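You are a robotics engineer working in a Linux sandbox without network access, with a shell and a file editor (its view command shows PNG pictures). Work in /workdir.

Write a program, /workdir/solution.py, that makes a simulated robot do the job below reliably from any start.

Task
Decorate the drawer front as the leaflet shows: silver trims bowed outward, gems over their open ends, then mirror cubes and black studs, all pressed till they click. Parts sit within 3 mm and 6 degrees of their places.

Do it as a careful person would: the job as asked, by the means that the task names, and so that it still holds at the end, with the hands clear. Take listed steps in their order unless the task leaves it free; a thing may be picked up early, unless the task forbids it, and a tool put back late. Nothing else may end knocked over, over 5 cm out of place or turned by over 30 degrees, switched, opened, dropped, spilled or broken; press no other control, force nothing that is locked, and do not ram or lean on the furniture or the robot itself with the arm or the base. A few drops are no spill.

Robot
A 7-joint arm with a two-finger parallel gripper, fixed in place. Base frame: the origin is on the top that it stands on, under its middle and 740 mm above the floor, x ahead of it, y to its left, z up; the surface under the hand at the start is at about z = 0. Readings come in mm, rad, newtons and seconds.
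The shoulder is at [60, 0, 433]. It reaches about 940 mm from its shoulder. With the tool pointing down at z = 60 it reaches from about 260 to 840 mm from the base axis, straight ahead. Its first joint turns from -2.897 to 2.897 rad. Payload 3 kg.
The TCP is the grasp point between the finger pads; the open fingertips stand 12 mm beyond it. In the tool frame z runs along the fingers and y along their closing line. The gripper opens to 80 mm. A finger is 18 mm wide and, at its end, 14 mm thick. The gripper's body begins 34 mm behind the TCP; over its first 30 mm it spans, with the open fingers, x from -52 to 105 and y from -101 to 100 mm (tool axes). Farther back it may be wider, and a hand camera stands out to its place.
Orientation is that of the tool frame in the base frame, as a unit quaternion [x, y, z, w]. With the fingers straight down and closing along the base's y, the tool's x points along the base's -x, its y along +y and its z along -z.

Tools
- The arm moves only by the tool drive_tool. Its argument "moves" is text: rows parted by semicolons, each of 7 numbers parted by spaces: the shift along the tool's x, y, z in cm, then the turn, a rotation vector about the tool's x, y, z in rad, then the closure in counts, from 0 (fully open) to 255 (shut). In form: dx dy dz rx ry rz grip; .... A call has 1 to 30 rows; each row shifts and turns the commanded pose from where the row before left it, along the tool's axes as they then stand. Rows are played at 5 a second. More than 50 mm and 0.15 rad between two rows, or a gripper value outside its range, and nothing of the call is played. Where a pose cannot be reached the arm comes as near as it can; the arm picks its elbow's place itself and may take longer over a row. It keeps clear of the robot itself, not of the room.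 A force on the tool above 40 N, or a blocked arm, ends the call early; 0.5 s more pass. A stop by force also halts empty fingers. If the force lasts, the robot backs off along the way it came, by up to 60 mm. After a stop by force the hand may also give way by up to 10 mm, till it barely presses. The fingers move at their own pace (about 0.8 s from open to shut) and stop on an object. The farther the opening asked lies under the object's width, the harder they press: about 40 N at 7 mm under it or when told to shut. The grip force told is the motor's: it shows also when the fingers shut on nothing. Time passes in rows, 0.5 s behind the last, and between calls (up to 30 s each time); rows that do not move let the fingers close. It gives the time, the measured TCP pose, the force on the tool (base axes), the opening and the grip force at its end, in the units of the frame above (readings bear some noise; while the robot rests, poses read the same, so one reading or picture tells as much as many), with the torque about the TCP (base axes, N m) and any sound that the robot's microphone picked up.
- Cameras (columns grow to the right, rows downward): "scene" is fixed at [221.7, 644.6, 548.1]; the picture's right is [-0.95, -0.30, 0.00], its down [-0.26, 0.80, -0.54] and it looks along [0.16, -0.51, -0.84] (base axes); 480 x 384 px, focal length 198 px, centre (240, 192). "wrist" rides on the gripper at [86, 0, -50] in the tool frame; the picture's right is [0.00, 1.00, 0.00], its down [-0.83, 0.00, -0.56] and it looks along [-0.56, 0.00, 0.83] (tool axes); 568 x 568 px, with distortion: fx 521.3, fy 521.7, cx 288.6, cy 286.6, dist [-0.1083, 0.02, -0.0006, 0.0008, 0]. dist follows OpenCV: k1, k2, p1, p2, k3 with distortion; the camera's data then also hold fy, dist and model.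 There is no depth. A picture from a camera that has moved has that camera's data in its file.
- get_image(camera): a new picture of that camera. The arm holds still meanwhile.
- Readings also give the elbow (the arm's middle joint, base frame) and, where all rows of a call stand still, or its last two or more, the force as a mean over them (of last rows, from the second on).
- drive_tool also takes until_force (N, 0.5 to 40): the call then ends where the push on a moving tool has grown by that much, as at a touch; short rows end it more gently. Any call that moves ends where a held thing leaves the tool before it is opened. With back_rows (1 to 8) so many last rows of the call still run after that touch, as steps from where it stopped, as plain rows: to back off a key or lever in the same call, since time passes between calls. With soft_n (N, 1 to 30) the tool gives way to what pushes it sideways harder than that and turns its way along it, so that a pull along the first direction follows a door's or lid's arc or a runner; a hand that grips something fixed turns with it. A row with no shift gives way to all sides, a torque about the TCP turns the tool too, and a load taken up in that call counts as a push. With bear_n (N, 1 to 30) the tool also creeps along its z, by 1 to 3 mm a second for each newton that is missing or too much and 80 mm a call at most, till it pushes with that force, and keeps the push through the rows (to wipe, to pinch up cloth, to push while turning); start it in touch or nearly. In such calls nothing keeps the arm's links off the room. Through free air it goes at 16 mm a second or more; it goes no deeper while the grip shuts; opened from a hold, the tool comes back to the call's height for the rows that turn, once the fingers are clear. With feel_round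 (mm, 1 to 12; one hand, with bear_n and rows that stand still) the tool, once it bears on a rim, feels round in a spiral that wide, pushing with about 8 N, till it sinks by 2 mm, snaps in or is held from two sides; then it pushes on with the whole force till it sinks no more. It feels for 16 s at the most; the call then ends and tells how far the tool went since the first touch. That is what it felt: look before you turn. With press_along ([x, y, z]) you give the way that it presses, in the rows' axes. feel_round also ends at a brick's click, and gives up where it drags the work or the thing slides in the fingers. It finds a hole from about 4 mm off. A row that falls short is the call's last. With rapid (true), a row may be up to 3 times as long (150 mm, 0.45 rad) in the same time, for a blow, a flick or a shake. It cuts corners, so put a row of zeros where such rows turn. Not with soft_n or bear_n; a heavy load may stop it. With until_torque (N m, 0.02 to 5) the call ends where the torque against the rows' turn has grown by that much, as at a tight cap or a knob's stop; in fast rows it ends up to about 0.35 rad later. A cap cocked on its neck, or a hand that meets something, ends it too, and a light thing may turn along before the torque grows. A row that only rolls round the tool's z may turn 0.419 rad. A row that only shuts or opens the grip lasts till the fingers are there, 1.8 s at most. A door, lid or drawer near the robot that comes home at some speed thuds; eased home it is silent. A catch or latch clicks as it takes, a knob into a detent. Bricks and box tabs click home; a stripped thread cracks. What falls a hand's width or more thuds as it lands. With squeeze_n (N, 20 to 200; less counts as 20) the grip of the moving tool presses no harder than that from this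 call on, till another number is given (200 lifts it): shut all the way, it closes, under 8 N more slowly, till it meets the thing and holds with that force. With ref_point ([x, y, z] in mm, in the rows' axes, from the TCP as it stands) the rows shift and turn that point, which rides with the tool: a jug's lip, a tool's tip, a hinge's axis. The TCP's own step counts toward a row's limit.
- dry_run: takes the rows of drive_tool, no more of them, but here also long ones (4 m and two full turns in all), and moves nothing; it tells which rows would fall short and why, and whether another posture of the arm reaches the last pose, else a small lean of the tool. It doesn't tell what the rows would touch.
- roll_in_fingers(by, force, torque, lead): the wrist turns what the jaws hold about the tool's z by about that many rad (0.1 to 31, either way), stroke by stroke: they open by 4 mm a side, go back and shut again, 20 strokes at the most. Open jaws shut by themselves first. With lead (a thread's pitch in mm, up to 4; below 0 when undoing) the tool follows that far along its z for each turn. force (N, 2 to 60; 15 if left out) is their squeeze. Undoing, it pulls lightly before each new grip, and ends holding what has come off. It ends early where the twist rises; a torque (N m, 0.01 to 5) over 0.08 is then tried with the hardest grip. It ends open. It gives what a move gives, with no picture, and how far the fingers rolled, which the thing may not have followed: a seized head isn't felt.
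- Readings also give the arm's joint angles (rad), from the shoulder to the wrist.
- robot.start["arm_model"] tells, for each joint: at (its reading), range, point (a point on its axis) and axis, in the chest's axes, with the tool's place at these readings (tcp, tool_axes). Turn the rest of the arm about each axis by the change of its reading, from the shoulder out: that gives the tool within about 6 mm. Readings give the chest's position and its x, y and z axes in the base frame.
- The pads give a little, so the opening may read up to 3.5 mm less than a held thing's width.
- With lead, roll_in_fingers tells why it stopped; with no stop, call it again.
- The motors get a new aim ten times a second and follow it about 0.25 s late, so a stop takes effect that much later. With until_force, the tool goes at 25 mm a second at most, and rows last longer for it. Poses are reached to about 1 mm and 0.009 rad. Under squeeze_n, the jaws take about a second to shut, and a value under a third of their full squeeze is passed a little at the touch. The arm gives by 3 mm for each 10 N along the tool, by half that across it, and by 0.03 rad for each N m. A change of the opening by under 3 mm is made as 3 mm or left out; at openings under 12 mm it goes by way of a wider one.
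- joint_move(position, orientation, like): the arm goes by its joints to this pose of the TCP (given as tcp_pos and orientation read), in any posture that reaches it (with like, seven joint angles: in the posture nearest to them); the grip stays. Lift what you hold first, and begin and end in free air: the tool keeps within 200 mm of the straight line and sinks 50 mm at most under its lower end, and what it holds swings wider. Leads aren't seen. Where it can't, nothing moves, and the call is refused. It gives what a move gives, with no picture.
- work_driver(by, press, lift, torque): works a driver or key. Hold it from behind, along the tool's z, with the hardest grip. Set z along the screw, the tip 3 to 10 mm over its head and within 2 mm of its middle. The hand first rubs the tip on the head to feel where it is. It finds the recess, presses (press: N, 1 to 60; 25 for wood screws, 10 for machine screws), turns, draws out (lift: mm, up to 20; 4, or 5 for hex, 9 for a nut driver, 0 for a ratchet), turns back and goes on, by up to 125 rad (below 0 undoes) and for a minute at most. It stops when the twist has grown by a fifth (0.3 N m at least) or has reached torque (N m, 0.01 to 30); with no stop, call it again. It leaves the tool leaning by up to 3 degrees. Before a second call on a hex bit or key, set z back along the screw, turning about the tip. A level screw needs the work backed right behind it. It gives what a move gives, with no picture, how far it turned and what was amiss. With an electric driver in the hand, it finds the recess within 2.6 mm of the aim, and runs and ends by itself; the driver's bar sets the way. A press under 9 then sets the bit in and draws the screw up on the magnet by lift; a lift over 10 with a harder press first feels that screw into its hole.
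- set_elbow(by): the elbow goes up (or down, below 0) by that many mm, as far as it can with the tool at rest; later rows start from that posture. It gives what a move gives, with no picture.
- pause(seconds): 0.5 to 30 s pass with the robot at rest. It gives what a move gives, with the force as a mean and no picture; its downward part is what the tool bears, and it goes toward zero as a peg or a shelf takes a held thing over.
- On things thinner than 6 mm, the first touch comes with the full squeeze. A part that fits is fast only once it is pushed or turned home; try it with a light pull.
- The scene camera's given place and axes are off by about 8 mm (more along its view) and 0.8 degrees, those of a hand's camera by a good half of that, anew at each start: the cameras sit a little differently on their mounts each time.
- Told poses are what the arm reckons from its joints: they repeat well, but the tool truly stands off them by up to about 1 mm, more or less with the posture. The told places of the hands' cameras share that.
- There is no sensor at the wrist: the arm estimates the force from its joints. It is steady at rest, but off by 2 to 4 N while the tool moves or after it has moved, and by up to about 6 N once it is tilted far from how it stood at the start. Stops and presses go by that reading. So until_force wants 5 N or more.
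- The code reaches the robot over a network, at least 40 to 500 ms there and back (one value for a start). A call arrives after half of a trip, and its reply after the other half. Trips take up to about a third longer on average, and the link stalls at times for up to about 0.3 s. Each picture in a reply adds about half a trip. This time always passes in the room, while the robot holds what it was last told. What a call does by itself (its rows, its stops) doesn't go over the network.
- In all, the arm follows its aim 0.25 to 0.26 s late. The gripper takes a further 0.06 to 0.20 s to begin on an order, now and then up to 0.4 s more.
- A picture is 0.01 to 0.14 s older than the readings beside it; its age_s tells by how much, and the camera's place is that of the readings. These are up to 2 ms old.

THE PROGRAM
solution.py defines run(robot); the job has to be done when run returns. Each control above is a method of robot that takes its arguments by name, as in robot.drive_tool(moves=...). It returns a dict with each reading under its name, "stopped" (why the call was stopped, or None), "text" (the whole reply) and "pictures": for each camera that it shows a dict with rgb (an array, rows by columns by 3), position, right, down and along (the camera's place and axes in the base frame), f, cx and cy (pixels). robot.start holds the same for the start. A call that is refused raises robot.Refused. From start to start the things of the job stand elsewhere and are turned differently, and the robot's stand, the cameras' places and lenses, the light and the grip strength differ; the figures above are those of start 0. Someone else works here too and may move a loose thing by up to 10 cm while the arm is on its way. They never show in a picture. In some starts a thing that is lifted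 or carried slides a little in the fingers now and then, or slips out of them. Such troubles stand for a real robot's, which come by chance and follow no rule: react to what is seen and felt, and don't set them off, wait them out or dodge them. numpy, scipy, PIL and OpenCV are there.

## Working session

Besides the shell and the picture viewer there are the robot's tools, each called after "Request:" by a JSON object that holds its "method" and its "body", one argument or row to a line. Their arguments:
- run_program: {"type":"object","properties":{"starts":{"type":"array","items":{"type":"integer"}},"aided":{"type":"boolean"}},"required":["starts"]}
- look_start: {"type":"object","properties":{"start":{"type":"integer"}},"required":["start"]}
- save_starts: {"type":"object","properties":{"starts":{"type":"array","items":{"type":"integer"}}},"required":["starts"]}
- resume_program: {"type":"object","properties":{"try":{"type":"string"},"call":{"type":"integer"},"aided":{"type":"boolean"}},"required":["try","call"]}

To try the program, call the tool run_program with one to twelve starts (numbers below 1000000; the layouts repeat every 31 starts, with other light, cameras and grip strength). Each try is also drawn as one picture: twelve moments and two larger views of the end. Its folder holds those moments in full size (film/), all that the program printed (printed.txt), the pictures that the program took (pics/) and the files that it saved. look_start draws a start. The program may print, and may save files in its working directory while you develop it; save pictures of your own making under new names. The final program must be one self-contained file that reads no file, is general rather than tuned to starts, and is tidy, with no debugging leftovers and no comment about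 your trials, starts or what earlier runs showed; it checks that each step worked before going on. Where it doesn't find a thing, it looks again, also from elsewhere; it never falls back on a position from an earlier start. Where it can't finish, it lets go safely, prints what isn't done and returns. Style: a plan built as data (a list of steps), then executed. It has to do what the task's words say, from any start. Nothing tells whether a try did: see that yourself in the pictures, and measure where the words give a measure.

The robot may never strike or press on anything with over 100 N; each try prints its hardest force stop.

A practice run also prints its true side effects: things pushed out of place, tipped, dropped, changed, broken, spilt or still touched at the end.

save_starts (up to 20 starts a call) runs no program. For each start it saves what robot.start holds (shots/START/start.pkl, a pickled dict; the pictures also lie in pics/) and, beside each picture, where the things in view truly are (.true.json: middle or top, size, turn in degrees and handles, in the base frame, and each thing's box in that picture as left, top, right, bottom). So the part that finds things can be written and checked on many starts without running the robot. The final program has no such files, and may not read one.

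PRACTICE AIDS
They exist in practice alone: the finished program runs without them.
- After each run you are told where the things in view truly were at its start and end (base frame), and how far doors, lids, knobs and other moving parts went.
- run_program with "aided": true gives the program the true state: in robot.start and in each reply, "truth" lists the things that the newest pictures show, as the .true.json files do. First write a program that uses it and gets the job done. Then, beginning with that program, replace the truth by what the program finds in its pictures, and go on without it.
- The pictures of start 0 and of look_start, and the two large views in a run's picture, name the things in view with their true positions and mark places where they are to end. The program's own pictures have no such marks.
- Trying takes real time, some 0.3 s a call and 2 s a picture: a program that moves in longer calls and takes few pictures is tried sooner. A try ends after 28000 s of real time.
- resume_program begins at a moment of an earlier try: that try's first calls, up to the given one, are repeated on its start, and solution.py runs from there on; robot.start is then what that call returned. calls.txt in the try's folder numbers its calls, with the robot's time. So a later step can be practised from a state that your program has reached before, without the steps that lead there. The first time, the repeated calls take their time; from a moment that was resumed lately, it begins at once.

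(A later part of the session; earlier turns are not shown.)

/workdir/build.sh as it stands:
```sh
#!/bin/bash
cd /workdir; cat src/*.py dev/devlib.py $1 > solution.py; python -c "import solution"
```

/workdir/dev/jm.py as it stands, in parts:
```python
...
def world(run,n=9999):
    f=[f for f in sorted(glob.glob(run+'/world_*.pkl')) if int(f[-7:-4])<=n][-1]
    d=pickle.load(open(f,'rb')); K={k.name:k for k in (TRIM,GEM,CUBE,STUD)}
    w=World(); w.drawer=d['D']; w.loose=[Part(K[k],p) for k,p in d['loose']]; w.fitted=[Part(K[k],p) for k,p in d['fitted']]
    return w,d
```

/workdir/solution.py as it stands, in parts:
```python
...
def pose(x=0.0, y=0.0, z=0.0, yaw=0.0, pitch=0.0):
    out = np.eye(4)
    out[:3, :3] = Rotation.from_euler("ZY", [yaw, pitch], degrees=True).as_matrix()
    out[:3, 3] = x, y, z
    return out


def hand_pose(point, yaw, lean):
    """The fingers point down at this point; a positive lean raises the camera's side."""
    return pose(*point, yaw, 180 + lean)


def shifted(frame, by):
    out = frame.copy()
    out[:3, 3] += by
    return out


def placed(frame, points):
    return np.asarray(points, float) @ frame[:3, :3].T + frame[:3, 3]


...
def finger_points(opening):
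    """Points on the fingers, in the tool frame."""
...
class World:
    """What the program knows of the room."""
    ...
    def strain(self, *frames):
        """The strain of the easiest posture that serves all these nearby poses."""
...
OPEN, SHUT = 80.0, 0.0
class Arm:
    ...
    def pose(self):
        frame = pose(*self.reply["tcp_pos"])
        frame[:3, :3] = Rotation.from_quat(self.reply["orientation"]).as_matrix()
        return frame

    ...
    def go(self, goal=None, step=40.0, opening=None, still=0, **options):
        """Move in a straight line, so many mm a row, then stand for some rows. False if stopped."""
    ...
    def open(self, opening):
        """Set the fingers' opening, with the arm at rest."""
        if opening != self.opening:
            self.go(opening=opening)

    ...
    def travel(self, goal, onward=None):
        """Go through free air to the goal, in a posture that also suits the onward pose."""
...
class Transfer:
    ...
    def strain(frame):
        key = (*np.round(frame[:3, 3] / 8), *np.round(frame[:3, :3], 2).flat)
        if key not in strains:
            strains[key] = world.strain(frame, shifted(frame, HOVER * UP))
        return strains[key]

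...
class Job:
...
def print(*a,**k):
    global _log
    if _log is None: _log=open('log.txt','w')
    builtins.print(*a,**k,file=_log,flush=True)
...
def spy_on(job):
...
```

View /workdir/dev/a.png

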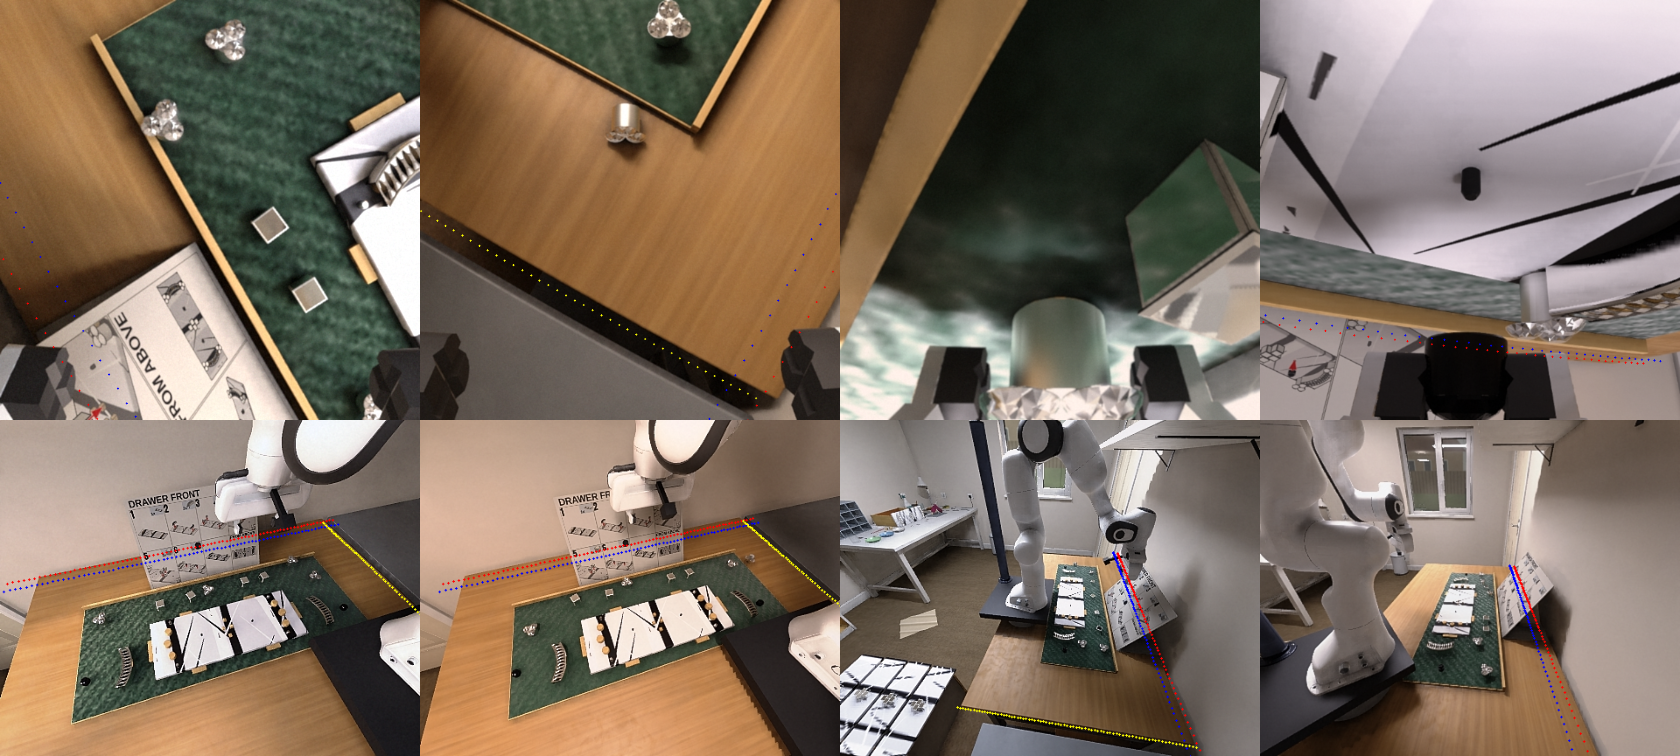

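```bash
cd /workdir && cat > dev/e3.py <<'E'

def run(robot):
    job=Job(robot); spy_on(job); arm=job.arm
    job.world.drawer=pose(260,395,0,-90)
    arm.open(SHUT)
    first=True
    for y,z in ((60,330),(60,430),(60,520),(60,620),(-100,430),(250,430),(250,330),(250,560)):
        f=hand_pose((545,y,z),180,70)
        if first: arm.travel(f); first=False
        else: arm.go(f,step=20)
        ok=arm.go(shifted(f,(150,0,0)),step=4,until_force=6)
        tip=placed(arm.pose,finger_points(0))
        print('wall',y,z,ok,'tip x %.1f'%tip[:,0].max(),'drawer y %.1f'%(tip[:,0].max()-260),arm.force,arm.reply['stopped'])
        arm.go(f,step=20)
E
./build.sh dev/e3.py; python -c "
import solution as s; print(s.hand_pose((545,0,0),180,70)[:3,2], s.hand_pose((545,0,0),0,70)[:3,2])"
```

```text
[ 0.94 -0.   -0.34] [-0.94  0.   -0.34]
```

Request:
{"method": "run_program", "body": {
  "starts": [1],
  "aided": true
}}

```text
start 1: the program crashed; ended at 1 s after 1 calls; force stops 0; side effects: none; picture: runs/026_start1/film.png
truly, at the start (base frame, mm): bowed trim middle [234.0, 695.0, 22.0], turned -94.0 degrees; bowed trim middle [236.0, 95.0, 22.0], turned -86.0 degrees; gem plug middle [406.0, 417.0, 25.0], turned -124.0 degrees; gem plug middle [398.0, 768.0, 25.0], turned -177.0 degrees; gem plug middle [354.0, 34.0, 25.0], turned -62.0 degrees; gem plug middle [446.0, 71.0, 25.0], turned -42.0 degrees; mirror cube middle [399.0, 579.0, 22.0], turned -178.0 degrees; mirror cube middle [404.0, 475.0, 22.0], turned 110.0 degrees; mirror cube middle [410.0, 280.0, 22.0], turned -88.0 degrees; mirror cube middle [410.0, 205.0, 22.0], turned -83.0 degrees; black gem stud middle [227.0, 801.0, 19.0], turned -93.0 degrees; black gem stud middle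 [225.0, 10.0, 19.0], turned -90.0 degrees; leaflet middle [577.0, 395.0, 133.0], turned -90.0 degrees; green project board middle [305.0, 395.0, 13.0], turned -90.0 degrees; drawer front middle [260.0, 395.0, 24.0], turned -90.0 degrees
truly, at the end (base frame, mm): bowed trim middle [234.0, 695.0, 22.0], turned -94.0 degrees; bowed trim middle [236.0, 95.0, 22.0], turned -86.0 degrees; gem plug middle [406.0, 417.0, 25.0], turned -124.0 degrees; gem plug middle [398.0, 768.0, 25.0], turned -177.0 degrees; gem plug middle [354.0, 34.0, 25.0], turned -62.0 degrees; gem plug middle [446.0, 71.0, 25.0], turned -42.0 degrees; mirror cube middle [399.0, 579.0, 22.0], turned -178.0 degrees; mirror cube middle [404.0, 475.0, 22.0], turned 110.0 degrees; mirror cube middle [410.0, 280.0, 22.0], turned -88.0 degrees; mirror cube middle [410.0, 205.0, 22.0], turned -83.0 degrees; black gem stud middle [227.0, 801.0, 19.0], turned -93.0 degrees; black gem stud middle [225.0, 10.0, 19.0], turned -90.0 degrees; leaflet middle [577.0, 395.0, 133.0], turned -90.0 degrees; green project board middle [305.0, 395.0, 13.0], turned -90.0 degrees; drawer front middle [260.0, 395.0, 24.0], turned -90.0 degrees
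Traceback (most recent call last):
  File "solution.py", line 1494, in run
    if first: arm.travel(f); first=False
              ~~~~~~~~~~^^^
  File "solution.py", line 459, in travel
    raise Trouble("the arm finds no way to where it has to go")
<run_path>.Trouble: the arm finds no way to where it has to go
```

```bash
cd /workdir && grep -v ^JM runs/026_*/log.txt | cut -c1-170; cat runs/026_*/printed.txt | tail -5
```

```text
    if first: arm.travel(f); first=False
              ~~~~~~~~~~^^^
  File "solution.py", line 459, in travel
    raise Trouble("the arm finds no way to where it has to go")
<run_path>.Trouble: the arm finds no way to where it has to gogrep: runs/026_*/log.txt: No such file or directory
```

```bash
cd /workdir && sed -i 's/((60,330),(60,430),(60,520),(60,620),(-100,430),(250,430),(250,330),(250,560))/((60,200),(60,330),(60,430),(60,500),(-100,430),(250,430),(250,330))/; s/hand_pose((545,y,z),180,70)/hand_pose((545,y,z),180,48)/' dev/e3.py && ./build.sh dev/e3.py && python -c "
import solution as s; w=s.World(); w.drawer=s.pose(260,395,0,-90); print(w.strain(s.hand_pose((545,60,200),180,48)))"
```

```text
3.527014199213296
```

Request:
{"method": "run_program", "body": {
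  "starts": [1],
  "aided": true
}}

```text
start 1: the program ran to its end; ended at 94 s after 32 calls; force stops 0; side effects: none; picture: runs/027_start1/film.png
truly, at the start (base frame, mm): bowed trim middle [234.0, 695.0, 22.0], turned -94.0 degrees; bowed trim middle [236.0, 95.0, 22.0], turned -86.0 degrees; gem plug middle [406.0, 417.0, 25.0], turned -124.0 degrees; gem plug middle [398.0, 768.0, 25.0], turned -177.0 degrees; gem plug middle [354.0, 34.0, 25.0], turned -62.0 degrees; gem plug middle [446.0, 71.0, 25.0], turned -42.0 degrees; mirror cube middle [399.0, 579.0, 22.0], turned -178.0 degrees; mirror cube middle [404.0, 475.0, 22.0], turned 110.0 degrees; mirror cube middle [410.0, 280.0, 22.0], turned -88.0 degrees; mirror cube middle [410.0, 205.0, 22.0], turned -83.0 degrees; black gem stud middle [227.0, 801.0, 19.0], turned -93.0 degrees; black gem stud middle [225.0, 10.0, 19.0], turned -90.0 degrees; leaflet middle [577.0, 395.0, 133.0], turned -90.0 degrees; green project board middle [305.0, 395.0, 13.0], turned -90.0 degrees; drawer front middle [260.0, 395.0, 24.0], turned -90.0 degrees
truly, at the end (base frame, mm): bowed trim middle [234.0, 695.0, 22.0], turned -94.0 degrees; bowed trim middle [236.0, 95.0, 22.0], turned -86.0 degrees; gem plug middle [406.0, 417.0, 25.0], turned -124.0 degrees; gem plug middle [398.0, 768.0, 25.0], turned -177.0 degrees; gem plug middle [354.0, 34.0, 25.0], turned -62.0 degrees; gem plug middle [446.0, 71.0, 25.0], turned -42.0 degrees; mirror cube middle [399.0, 579.0, 22.0], turned -178.0 degrees; mirror cube middle [404.0, 475.0, 22.0], turned 110.0 degrees; mirror cube middle [410.0, 280.0, 22.0], turned -88.0 degrees; mirror cube middle [410.0, 205.0, 22.0], turned -83.0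 degrees; black gem stud middle [227.0, 801.0, 19.0], turned -93.0 degrees; black gem stud middle [225.0, 10.0, 19.0], turned -90.0 degrees; leaflet middle [577.0, 395.0, 133.0], turned -90.0 degrees; green project board middle [305.0, 395.0, 13.0], turned -90.0 degrees; drawer front middle [260.0, 395.0, 24.0], turned -90.0 degrees
```

```bash
cd /workdir && grep -v ^JM runs/027_*/log.txt | cut -c1-170
```

```text
wall 60 200 False tip x 688.5 drawer y 428.5 [-1.2 -1.1  1.6] stopped in row 5: the force on the tool changed by as much as was asked; the commanded pose now lies on the 
wall 60 330 False tip x 688.0 drawer y 428.0 [-1.2 -2.2  1.3] stopped in row 5: the force on the tool changed by as much as was asked; the commanded pose now lies on the 
wall 60 430 False tip x 687.9 drawer y 427.9 [-0.4 -0.7  1.2] stopped in row 5: the force on the tool changed by as much as was asked; the commanded pose now lies on the 
wall 60 500 False tip x 686.8 drawer y 426.8 [ 1.  -1.3  2.1] stopped in row 5: the force on the tool changed by as much as was asked; the commanded pose now lies on the 
wall -100 430 False tip x 687.7 drawer y 427.7 [-0.4 -2.3  2.4] stopped in row 5: the force on the tool changed by as much as was asked; the commanded pose now lies on th
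wall 250 430 False tip x 688.2 drawer y 428.2 [ 0.9 -0.4  2. ] stopped in row 5: the force on the tool changed by as much as was asked; the commanded pose now lies on the
wall 250 330 False tip x 688.3 drawer y 428.3 [-5.7 -1.2  3.6] stopped in row 5: the force on the tool changed by as much as was asked; the commanded pose now lies on the
```

```bash
cd /workdir && python - <<'E'
import cv2,numpy as np
a=cv2.imread('runs/025_start21/film.png'); print(a.shape)
s=cv2.imread('shots/24/pics/000_scene.png'); t=cv2.imread('shots/17/pics/000_scene.png')
h=a.shape[0]; b=a[int(h*0.55):]; b=cv2.resize(b,None,fx=1200/b.shape[1],fy=1200/b.shape[1])
c=np.hstack([cv2.resize(x[0:160,240:480],(600,400),interpolation=cv2.INTER_CUBIC) for x in (s,t)])
cv2.imwrite('dev/a.png',np.vstack([b,c]))
E
```

```text
(1000, 1280, 3)
```

View /workdir/dev/a.png

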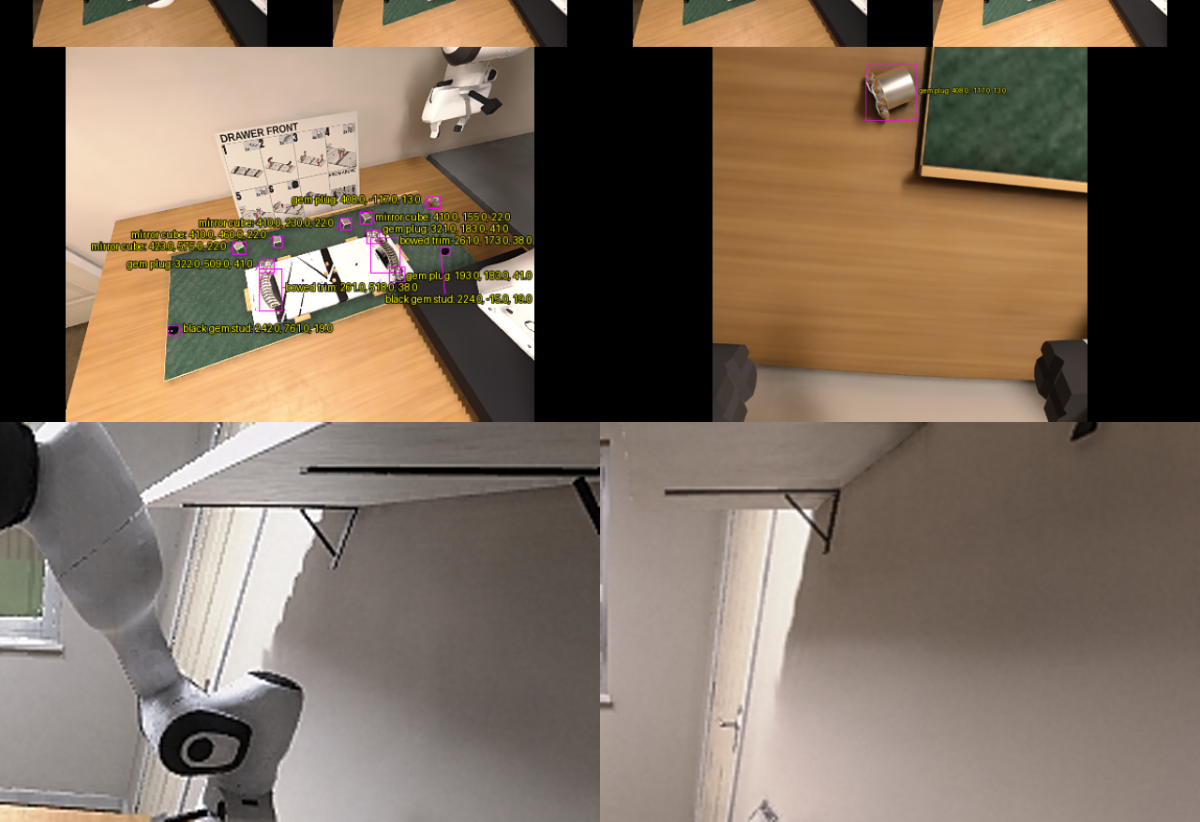

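```bash
cd /workdir && wc -l src/*.py dev/devlib.py && cat src/10_head.py src/20_kin.py
```

```text
  166 src/10_head.py
  192 src/20_kin.py
  178 src/30_arm.py
  149 src/40_vision.py
  167 src/50_parts.py
  161 src/60_plan.py
  403 src/70_job.py
   69 dev/devlib.py
 1485 total
"""Decorate the drawer front: trims, gems, mirror cubes and black studs, each pressed till it clicks.

Lengths are in mm, angles in degrees, forces in N. A pose is a 4 x 4 matrix in the base frame.
A part's frame has its origin under its middle. The drawer's frame lies on the table under the
drawer's middle, with x along the drawer and y toward the leaflet.
"""
import copy
import functools
import itertools
from dataclasses import dataclass

import cv2
import numpy as np
from scipy import ndimage, optimize
from scipy.spatial.transform import Rotation


class Trouble(Exception):
    """A step did not work out."""


# ---------------------------------------------------------------- geometry

UP = np.array([0.0, 0.0, 1.0])


def pose(x=0.0, y=0.0, z=0.0, yaw=0.0, pitch=0.0):
    out = np.eye(4)
    out[:3, :3] = Rotation.from_euler("ZY", [yaw, pitch], degrees=True).as_matrix()
    out[:3, 3] = x, y, z
    return out


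def hand_pose(point, yaw, lean):
    """The fingers point down at this point; a positive lean raises the camera's side."""
    return pose(*point, yaw, 180 + lean)


def shifted(frame, by):
    out = frame.copy()
    out[:3, 3] += by
    return out


def placed(frame, points):
    return np.asarray(points, float) @ frame[:3, :3].T + frame[:3, 3]


def local(frame, points):
    return (np.asarray(points, float) - frame[:3, 3]) @ frame[:3, :3]


def yaw_of(frame):
    return np.degrees(np.arctan2(frame[1, 0], frame[0, 0]))


def apart(a, b):
    """The level distance between two poses."""
    return np.linalg.norm(a[:2, 3] - b[:2, 3])


def dot(a, b):
    return (a * b).sum(-1)


def ring(radius, z, x=0.0, y=0.0, count=20):
    angle = np.arange(count) * 2 * np.pi / count
    return np.stack([x + radius * np.cos(angle), y + radius * np.sin(angle), np.full(count, z)], 1)


def square(half, z, x=0.0, y=0.0):
    return np.array([[x + a * half, y + b * half, z] for a, b in ((1, 1), (-1, 1), (-1, -1), (1, -1))])


def block(x0, x1, y0, y1, z0, z1):
    return np.array(list(itertools.product((x0, x1), (y0, y1), (z0, z1))), float)


def lattice(xs, ys, zs):
    return np.array(list(itertools.product(xs, ys, zs)), float)


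def within(x, y, box, margin=0):
    return (x > box[0] - margin) & (x < box[1] + margin) & (y > box[2] - margin) & (y < box[3] + margin)


# ---------------------------------------------------------------- the things of the job

BOARD_TOP, SEAT, PEG_TOP = 10.0, 26.0, 38.0
BOARD = (-435, 435, -120, 210)
DRAWER = (-225, 225, -80.5, 80.5)
SIGNS = (1, -1)

TRIM_PLACES = [pose(179.4, 0, SEAT, 0), pose(-179.4, 0, SEAT, 180)]
GEM_PLACES = [pose(162.8 * a, 64.4 * b, SEAT) for a in SIGNS for b in SIGNS]
INNER_CUBE_PLACES = [pose(12.7 * a, 0, SEAT) for a in SIGNS]
OUTER_CUBE_PLACES = [pose(0, 25.4 * b, SEAT) for b in SIGNS]
STUD_PLACES = [pose(80 * a, 0, SEAT) for a in SIGNS]


def round_peg(x, y, radius, top_radius):
    return np.vstack([ring(radius, SEAT, x, y), ring(radius, 35, x, y), ring(top_radius, PEG_TOP, x, y)])


def square_peg(x, y):
    return np.vstack([square(4, SEAT, x, y), square(4, 35, x, y), square(2.85, PEG_TOP, x, y)])


WOODEN_PEGS = ([round_peg(179.4 * a, 0, 11.2, 9.4) for a in SIGNS]
               + [round_peg(171.8 * a, 36.05 * b, 10.3, 9.4) for a in SIGNS for b in SIGNS]
               + [square_peg(*place[:2, 3]) for place in INNER_CUBE_PLACES + OUTER_CUBE_PLACES])
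METAL_PINS = [round_peg(*place[:2, 3], 3.6, 2.5) for place in GEM_PLACES + STUD_PLACES]
FIXTURES = ([block(*BOARD, 0, BOARD_TOP), block(-435, 435, 198, 210, 0, 26), block(*DRAWER, 0, SEAT),
             block(-238, 238, -31, 31, 0, 22), block(640, 1200, -600, 420, 0, 150)]
            + [block(80 * a, 142 * a, -93, 93, 0, 22) for a in SIGNS] + WOODEN_PEGS + METAL_PINS)
PLATE = (-200, 148, -133, 218)   # the robot stands on it, above the table
ROBOT_PLATE = block(*PLATE, 68, 100)

LOBES = [(0.0, -11.8), (10.2, 5.9), (-10.2, 5.9)]


def trim_edge(side, z, ys):
    return np.stack([np.sqrt(90 ** 2 - ys ** 2) - 90 + 13.5 * side, ys, np.full(len(ys), z)], 1)


def trim_solids():
    cuts = np.linspace(-50.3, 50.3, 9)
    return [np.vstack([trim_edge(side, z, cuts[i:i + 2]) for side in SIGNS for z in (0, 24)]) for i in range(8)]


@dataclass(frozen=True, eq=False)
class Kind:
    name: str
    solids: list      # convex pieces, as corner points
    height: float
    turns: tuple      # the turns that leave it looking the same
    grasps: list      # (grasp point, the hand's yaw) in its frame
    width: float      # between the fingers


TRIM = Kind("trim", trim_solids(), 24, (0,),
            [(placed(pose(-90, yaw=arc), (90, 0, 17)), arc + yaw) for arc in (0, 10, -10, 19, -19) for yaw in (90, 270)], 28)
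GEM = Kind("gem", [np.vstack([ring(13.5, 0), ring(13.5, 24.5)])]
           + [np.vstack([ring(10, 25, *lobe), ring(10, 26, *lobe), ring(5.5, 30, *lobe)]) for lobe in LOBES],
           31, (0, 120, 240),
           [(placed(pose(yaw=turn), (0, 5.9, 25.5)), turn + yaw) for turn in (0, 120, 240) for yaw in (90, 270)], 40)
CUBE = Kind("cube", [block(-12.3, 12.3, -12.3, 12.3, 0, 24.5)], 24.5, (0, 90, 180, 270),
            [((0, 0, 22), yaw) for yaw in (0, 90, 180, 270)], 24.6)
STUD = Kind("stud", [np.vstack([ring(10, 0), ring(10, 13), ring(5.5, 18)])], 18, tuple(range(0, 360, 30)),
            [((0, 0, 14), yaw) for yaw in range(0, 360, 30)], 20)


@dataclass(eq=False)
class Part:
    kind: Kind
    pose: np.ndarray

    def solids(self):
        return [placed(self.pose, solid) for solid in self.kind.solids]

    def middle(self):
        return placed(self.pose, (0, 0, self.kind.height / 2))

    def upright(self):
        return self.pose[2, 2] > 0.9


# ---------------------------------------------------------------- the arm's shape and the room it has

SHOULDER = np.array([60.0, 0.0, 433.0])
UPPER_ARM, ELBOW_OFFSET, FOREARM, WRIST_OFFSET, HAND = 316.0, 82.5, 384.0, 88.0, 207.0
JOINT_LIMITS = np.array([[-2.862, 2.862], [-1.728, 1.728], [-2.862, 2.862], [0.105, 3.037],
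                         [-2.862, 2.862], [-0.576, 3.124], [-3.648, 2.077]])
CAMERA_PLACE, CAMERA_AXIS = np.array([86.0, 0.0, -50.0]), np.array([-0.562, 0.0, 0.827])
CAMERA_DOWN_LEAN = 34


def inverse(frame, samples=240):
    """Joint angles (rad) that put the TCP at this pose, for many angles of the last joint."""
    q7 = np.linspace(*JOINT_LIMITS[6], samples)
    x, y, z, tcp = frame[:3].T
    side = np.outer(-np.cos(q7), x) + np.outer(np.sin(q7), y)
    wrist = tcp - HAND * z - WRIST_OFFSET * side - SHOULDER
    along, across = UPPER_ARM * FOREARM - ELBOW_OFFSET ** 2, ELBOW_OFFSET * (UPPER_ARM + FOREARM)

    def angle(a, b, axis):
        return np.arctan2(dot(np.cross(a, b), axis), dot(a, b))

    with np.errstate(invalid="ignore"):
        stretch = (dot(wrist, wrist) - UPPER_ARM ** 2 - FOREARM ** 2 - 2 * ELBOW_OFFSET ** 2) / 2
        q4 = np.arctan2(across, along) + np.arccos(stretch / np.hypot(along, across))
        ahead = FOREARM + UPPER_ARM * np.cos(q4) + ELBOW_OFFSET * np.sin(q4)
        aside = -ELBOW_OFFSET - UPPER_ARM * np.sin(q4) + ELBOW_OFFSET * np.cos(q4)
        spread = np.arccos(ahead / np.hypot(dot(wrist, side), dot(wrist, z)))
        q6 = (np.arctan2(dot(wrist, side), dot(wrist, z)) + np.stack([spread, -spread]) + 1.5) % (2 * np.pi) - 1.5
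        fore = np.cos(q6)[..., None] * z + np.sin(q6)[..., None] * side
        normal = (wrist - ahead[:, None] * fore) / aside[:, None]
        upper = np.cos(q4)[:, None] * fore - np.sin(q4)[:, None] * normal
        q1, q2 = np.arctan2(upper[..., 1], upper[..., 0]), np.arccos(upper[..., 2])
    axis2, axis4 = np.stack([-np.sin(q1), np.cos(q1), 0 * q1], -1), np.cross(fore, normal)
    q3, q5 = angle(axis2, axis4, upper), angle(axis4, np.cross(side, z), fore)
    joints = np.stack(np.broadcast_arrays(q1, q2, q3, q4, q5, q6, q7), -1).reshape(-1, 7)
    mirrored = joints * [1, -1, 1, 1, 1, 1, 1]
    mirrored[:, [0, 2]] -= np.pi * np.sign(mirrored[:, [0, 2]])
    joints = np.vstack([joints, mirrored])
    return joints[limit_margin(joints) > 0.08]


def limit_margin(joints):
    return np.minimum(joints - JOINT_LIMITS[:, 0], JOINT_LIMITS[:, 1] - joints).min(-1)


class Body:
    """The arm in several postures: the TCP's poses, and balls that enclose the links."""

    def __init__(self, joints):
        cos, sin = np.cos(joints.T)[..., None], np.sin(joints.T)[..., None]
        out = cos[0] * [1, 0, 0] + sin[0] * [0, 1, 0]
        axis2, upper = np.cross(UP, out), sin[1] * out + cos[1] * UP
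        axis4 = cos[2] * axis2 + sin[2] * np.cross(upper, axis2)
        bend = np.cross(axis4, upper)
        elbow, fore = SHOULDER + UPPER_ARM * upper + ELBOW_OFFSET * bend, cos[3] * upper + sin[3] * bend
        wrist = elbow + FOREARM * fore - ELBOW_OFFSET * np.cross(axis4, fore)
        axis6 = cos[4] * axis4 + sin[4] * np.cross(fore, axis4)
        swing = np.cross(axis6, fore)
        z, side = cos[5] * fore + sin[5] * swing, sin[5] * fore - cos[5] * swing
        x, y = sin[6] * axis6 - cos[6] * side, sin[6] * side + cos[6] * axis6
        tcp = wrist + WRIST_OFFSET * side + HAND * z
        self.frames = np.tile(np.eye(4), (len(joints), 1, 1))
        self.frames[:, :3] = np.stack([x, y, z, tcp], -1)
        trunk = [(SHOULDER + 75 * a * axis2, 60) for a in SIGNS] + [(SHOULDER + d * upper, 60) for d in (120, 190)]
        elbow = [(elbow + 60 * a * axis4, 58) for a in SIGNS] + [(wrist - 290 * fore, 60)]
        links = [(wrist - 210 * fore + 20 * axis6, 60), (wrist - 130 * fore + 80 * axis6, 35),
                 (wrist - 65 * fore + 85 * axis6, 35), (wrist + 70 * axis6, 58), (wrist, 55),
                 (tcp - 232 * z, 52), (tcp - 190 * z, 52), (tcp - 135 * z, 46)]
        hand = ([(tcp - 122 * z - 62 * y, 28), (tcp - 60 * z + 92 * x, 19), (tcp - 72 * z - 36 * x, 21)]
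                + [(tcp - back * z + wide * y, 28) for back in (60, 85) for wide in (-76, -38, 0, 38, 76)])
        self.trunk, self.links = self.pack(trunk), self.pack(elbow + links)
        self.lower, self.whole = self.pack(links + hand), self.pack(elbow + links + hand)

    @staticmethod
    def pack(balls):
        return np.stack([centre for centre, _ in balls], 1), np.array([radius for _, radius in balls], float)

    def own_room(self):
        """How far the arm stays from itself and from its stand."""
        centres, radii = self.whole
        stand = [((60, 0, 100), SHOULDER, 65), ((-20, -20, 100), (60, 20, 170), 72),
                 (ROBOT_PLATE.min(0), ROBOT_PLATE.max(0), 0), ((-164, 173, 100), (-164, 173, 2000), 30)]
        gaps = [(np.linalg.norm(centres - np.clip(centres, low, high), axis=-1) - radii - thick).min(1)
                for low, high, thick in stand]
        (centres, radii), (trunk, trunk_radii) = self.lower, self.trunk
        between = np.linalg.norm(centres[:, :, None] - trunk[:, None], axis=-1) - radii[:, None] - trunk_radii
        return np.minimum.reduce(gaps + [between.min((1, 2))])


@functools.cache
def finger_points(opening):
    """Points on the fingers, in the tool frame."""
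    levels = []
    for z in np.linspace(12, -34, 13):
        half, thick = np.interp(z, (-34, 12), (11, 9)), np.interp(z, (-34, -8, 12), (27, 17, 14))
        offsets = opening / 2 + np.linspace(0, thick, 6)
        levels.append(lattice(np.linspace(-half, half, 7), np.r_[offsets, -offsets], [z]))
    return np.vstack(levels)


PALM_POINTS = np.vstack([lattice(np.linspace(-22, 22, 5), np.linspace(-101, 101, 21), [-34]),
                         lattice([-32, 32], np.linspace(-101, 101, 21), [-50, -75, -100]),
                         lattice([-52, -40], [-16, 0, 16], [-55, -70, -85]),
                         lattice([75], [-14, 0, 14], [-57]), lattice([96], [-14, 0, 14], [-42]),
                         lattice([108], [-14, 0, 14], [-62])])


class Relief:
    """How high things stand, on a grid of millimetres over the table."""

    CORNER, SHAPE = np.array([-400, -900]), (2000, 1600)

    def __init__(self, solids):
        self.heights = np.zeros(self.SHAPE, np.uint8)
        for solid in sorted(solids, key=lambda points: points[:, 2].max()):
            outline = cv2.convexHull(np.round((solid[:, :2] - self.CORNER) * 16).astype(np.int32))
            cv2.fillConvexPoly(self.heights, outline, int(round(solid[:, 2].max())), shift=4)
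        self.widened = {}

    def gap(self, points, margin):
        """How high the points are above everything within the margin around them."""
        if margin not in self.widened:
            shape = cv2.MORPH_ELLIPSE if margin < 6 else cv2.MORPH_RECT
            self.widened[margin] = cv2.dilate(self.heights, cv2.getStructuringElement(shape, (2 * margin + 1,) * 2))
        cells = np.clip(np.round(points[..., :2] - self.CORNER).astype(int), 0, np.array(self.SHAPE[::-1]) - 1)
        return points[..., 2] - self.widened[margin][cells[..., 1], cells[..., 0]]

    def shortfall(self, frame, opening):
        """How much higher the hand, opened that far, would have to be to stay clear at this pose."""
        return max(0, 1.5 - self.gap(placed(frame, finger_points(opening)), 1).min(),
                   6 - self.gap(placed(frame, PALM_POINTS), 8).min())


class World:
    """What the program knows of the room."""

    def __init__(self):
        self.drawer = None
        self.loose, self.fitted = [], []
        self.failed_grasps = []

    def changed(self, part, *instead):
        """The same world with a loose part taken away, or replaced."""
        world = copy.copy(self)
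        world.loose = [other for other in self.loose if other is not part] + list(instead)
        return world

    def relief(self):
        solids = [ROBOT_PLATE]
        if self.drawer is not None:
            solids += [placed(self.drawer, solid) for solid in FIXTURES]
        for part in self.loose + self.fitted:
            solids += part.solids()
        return Relief(solids)

    def room(self, body):
        """How much room the arm has to spare toward the table, the leaflet and the wall."""
        centres, radii = body.links
        floor = (centres[..., 2] - radii).min(1) - 55
        centres, radii = body.whole
        if self.drawer is None:
            return np.minimum(floor, (660 - np.linalg.norm(centres[..., :2], axis=-1) - radii).min(1))
        x, y, z = local(self.drawer, centres).transpose(2, 0, 1)
        leaflet = np.maximum.reduce([(219 + 0.5 * z - y) * 0.89, z - 270, abs(x) - 225])
        return np.minimum(floor, (np.minimum(leaflet, 405 - y) - radii).min(1) - 12)

    def postures(self, frame):
        """The postures in which the arm is clear at this pose, and how strained each one is."""
        joints = inverse(frame)
        joints = joints[(joints[:, 5] < 2.3) & (joints[:, 3] > 0.6)]
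        if not len(joints):
            return joints, np.zeros(0)
        body = Body(joints)
        own, room = body.own_room(), self.room(body)
        strain = (0.4 * joints[:, 2] ** 2 + 0.4 * joints[:, 4] ** 2 + 0.04 * np.maximum(0, 30 - own)
                  + 0.01 * np.maximum(0, 30 - room) + 4 * np.maximum(0, 0.3 - limit_margin(joints))
                  + np.maximum(0, 1.1 - joints[:, 3]))
        clear = (own > 8) & (room > 0)
        return joints[clear], strain[clear]

    def strain(self, *frames):
        """The strain of the easiest posture that serves all these nearby poses."""
        joints, strain = self.postures(frames[0])
        for frame in frames[1:]:
            if not len(joints):
                break
            others, other_strain = self.postures(frame)
            near = abs(joints[:, None] - others).max(-1) < 0.45
            strain = np.maximum(strain, np.where(near, other_strain, np.inf).min(1, initial=np.inf))
        return strain.min(initial=np.inf)
```

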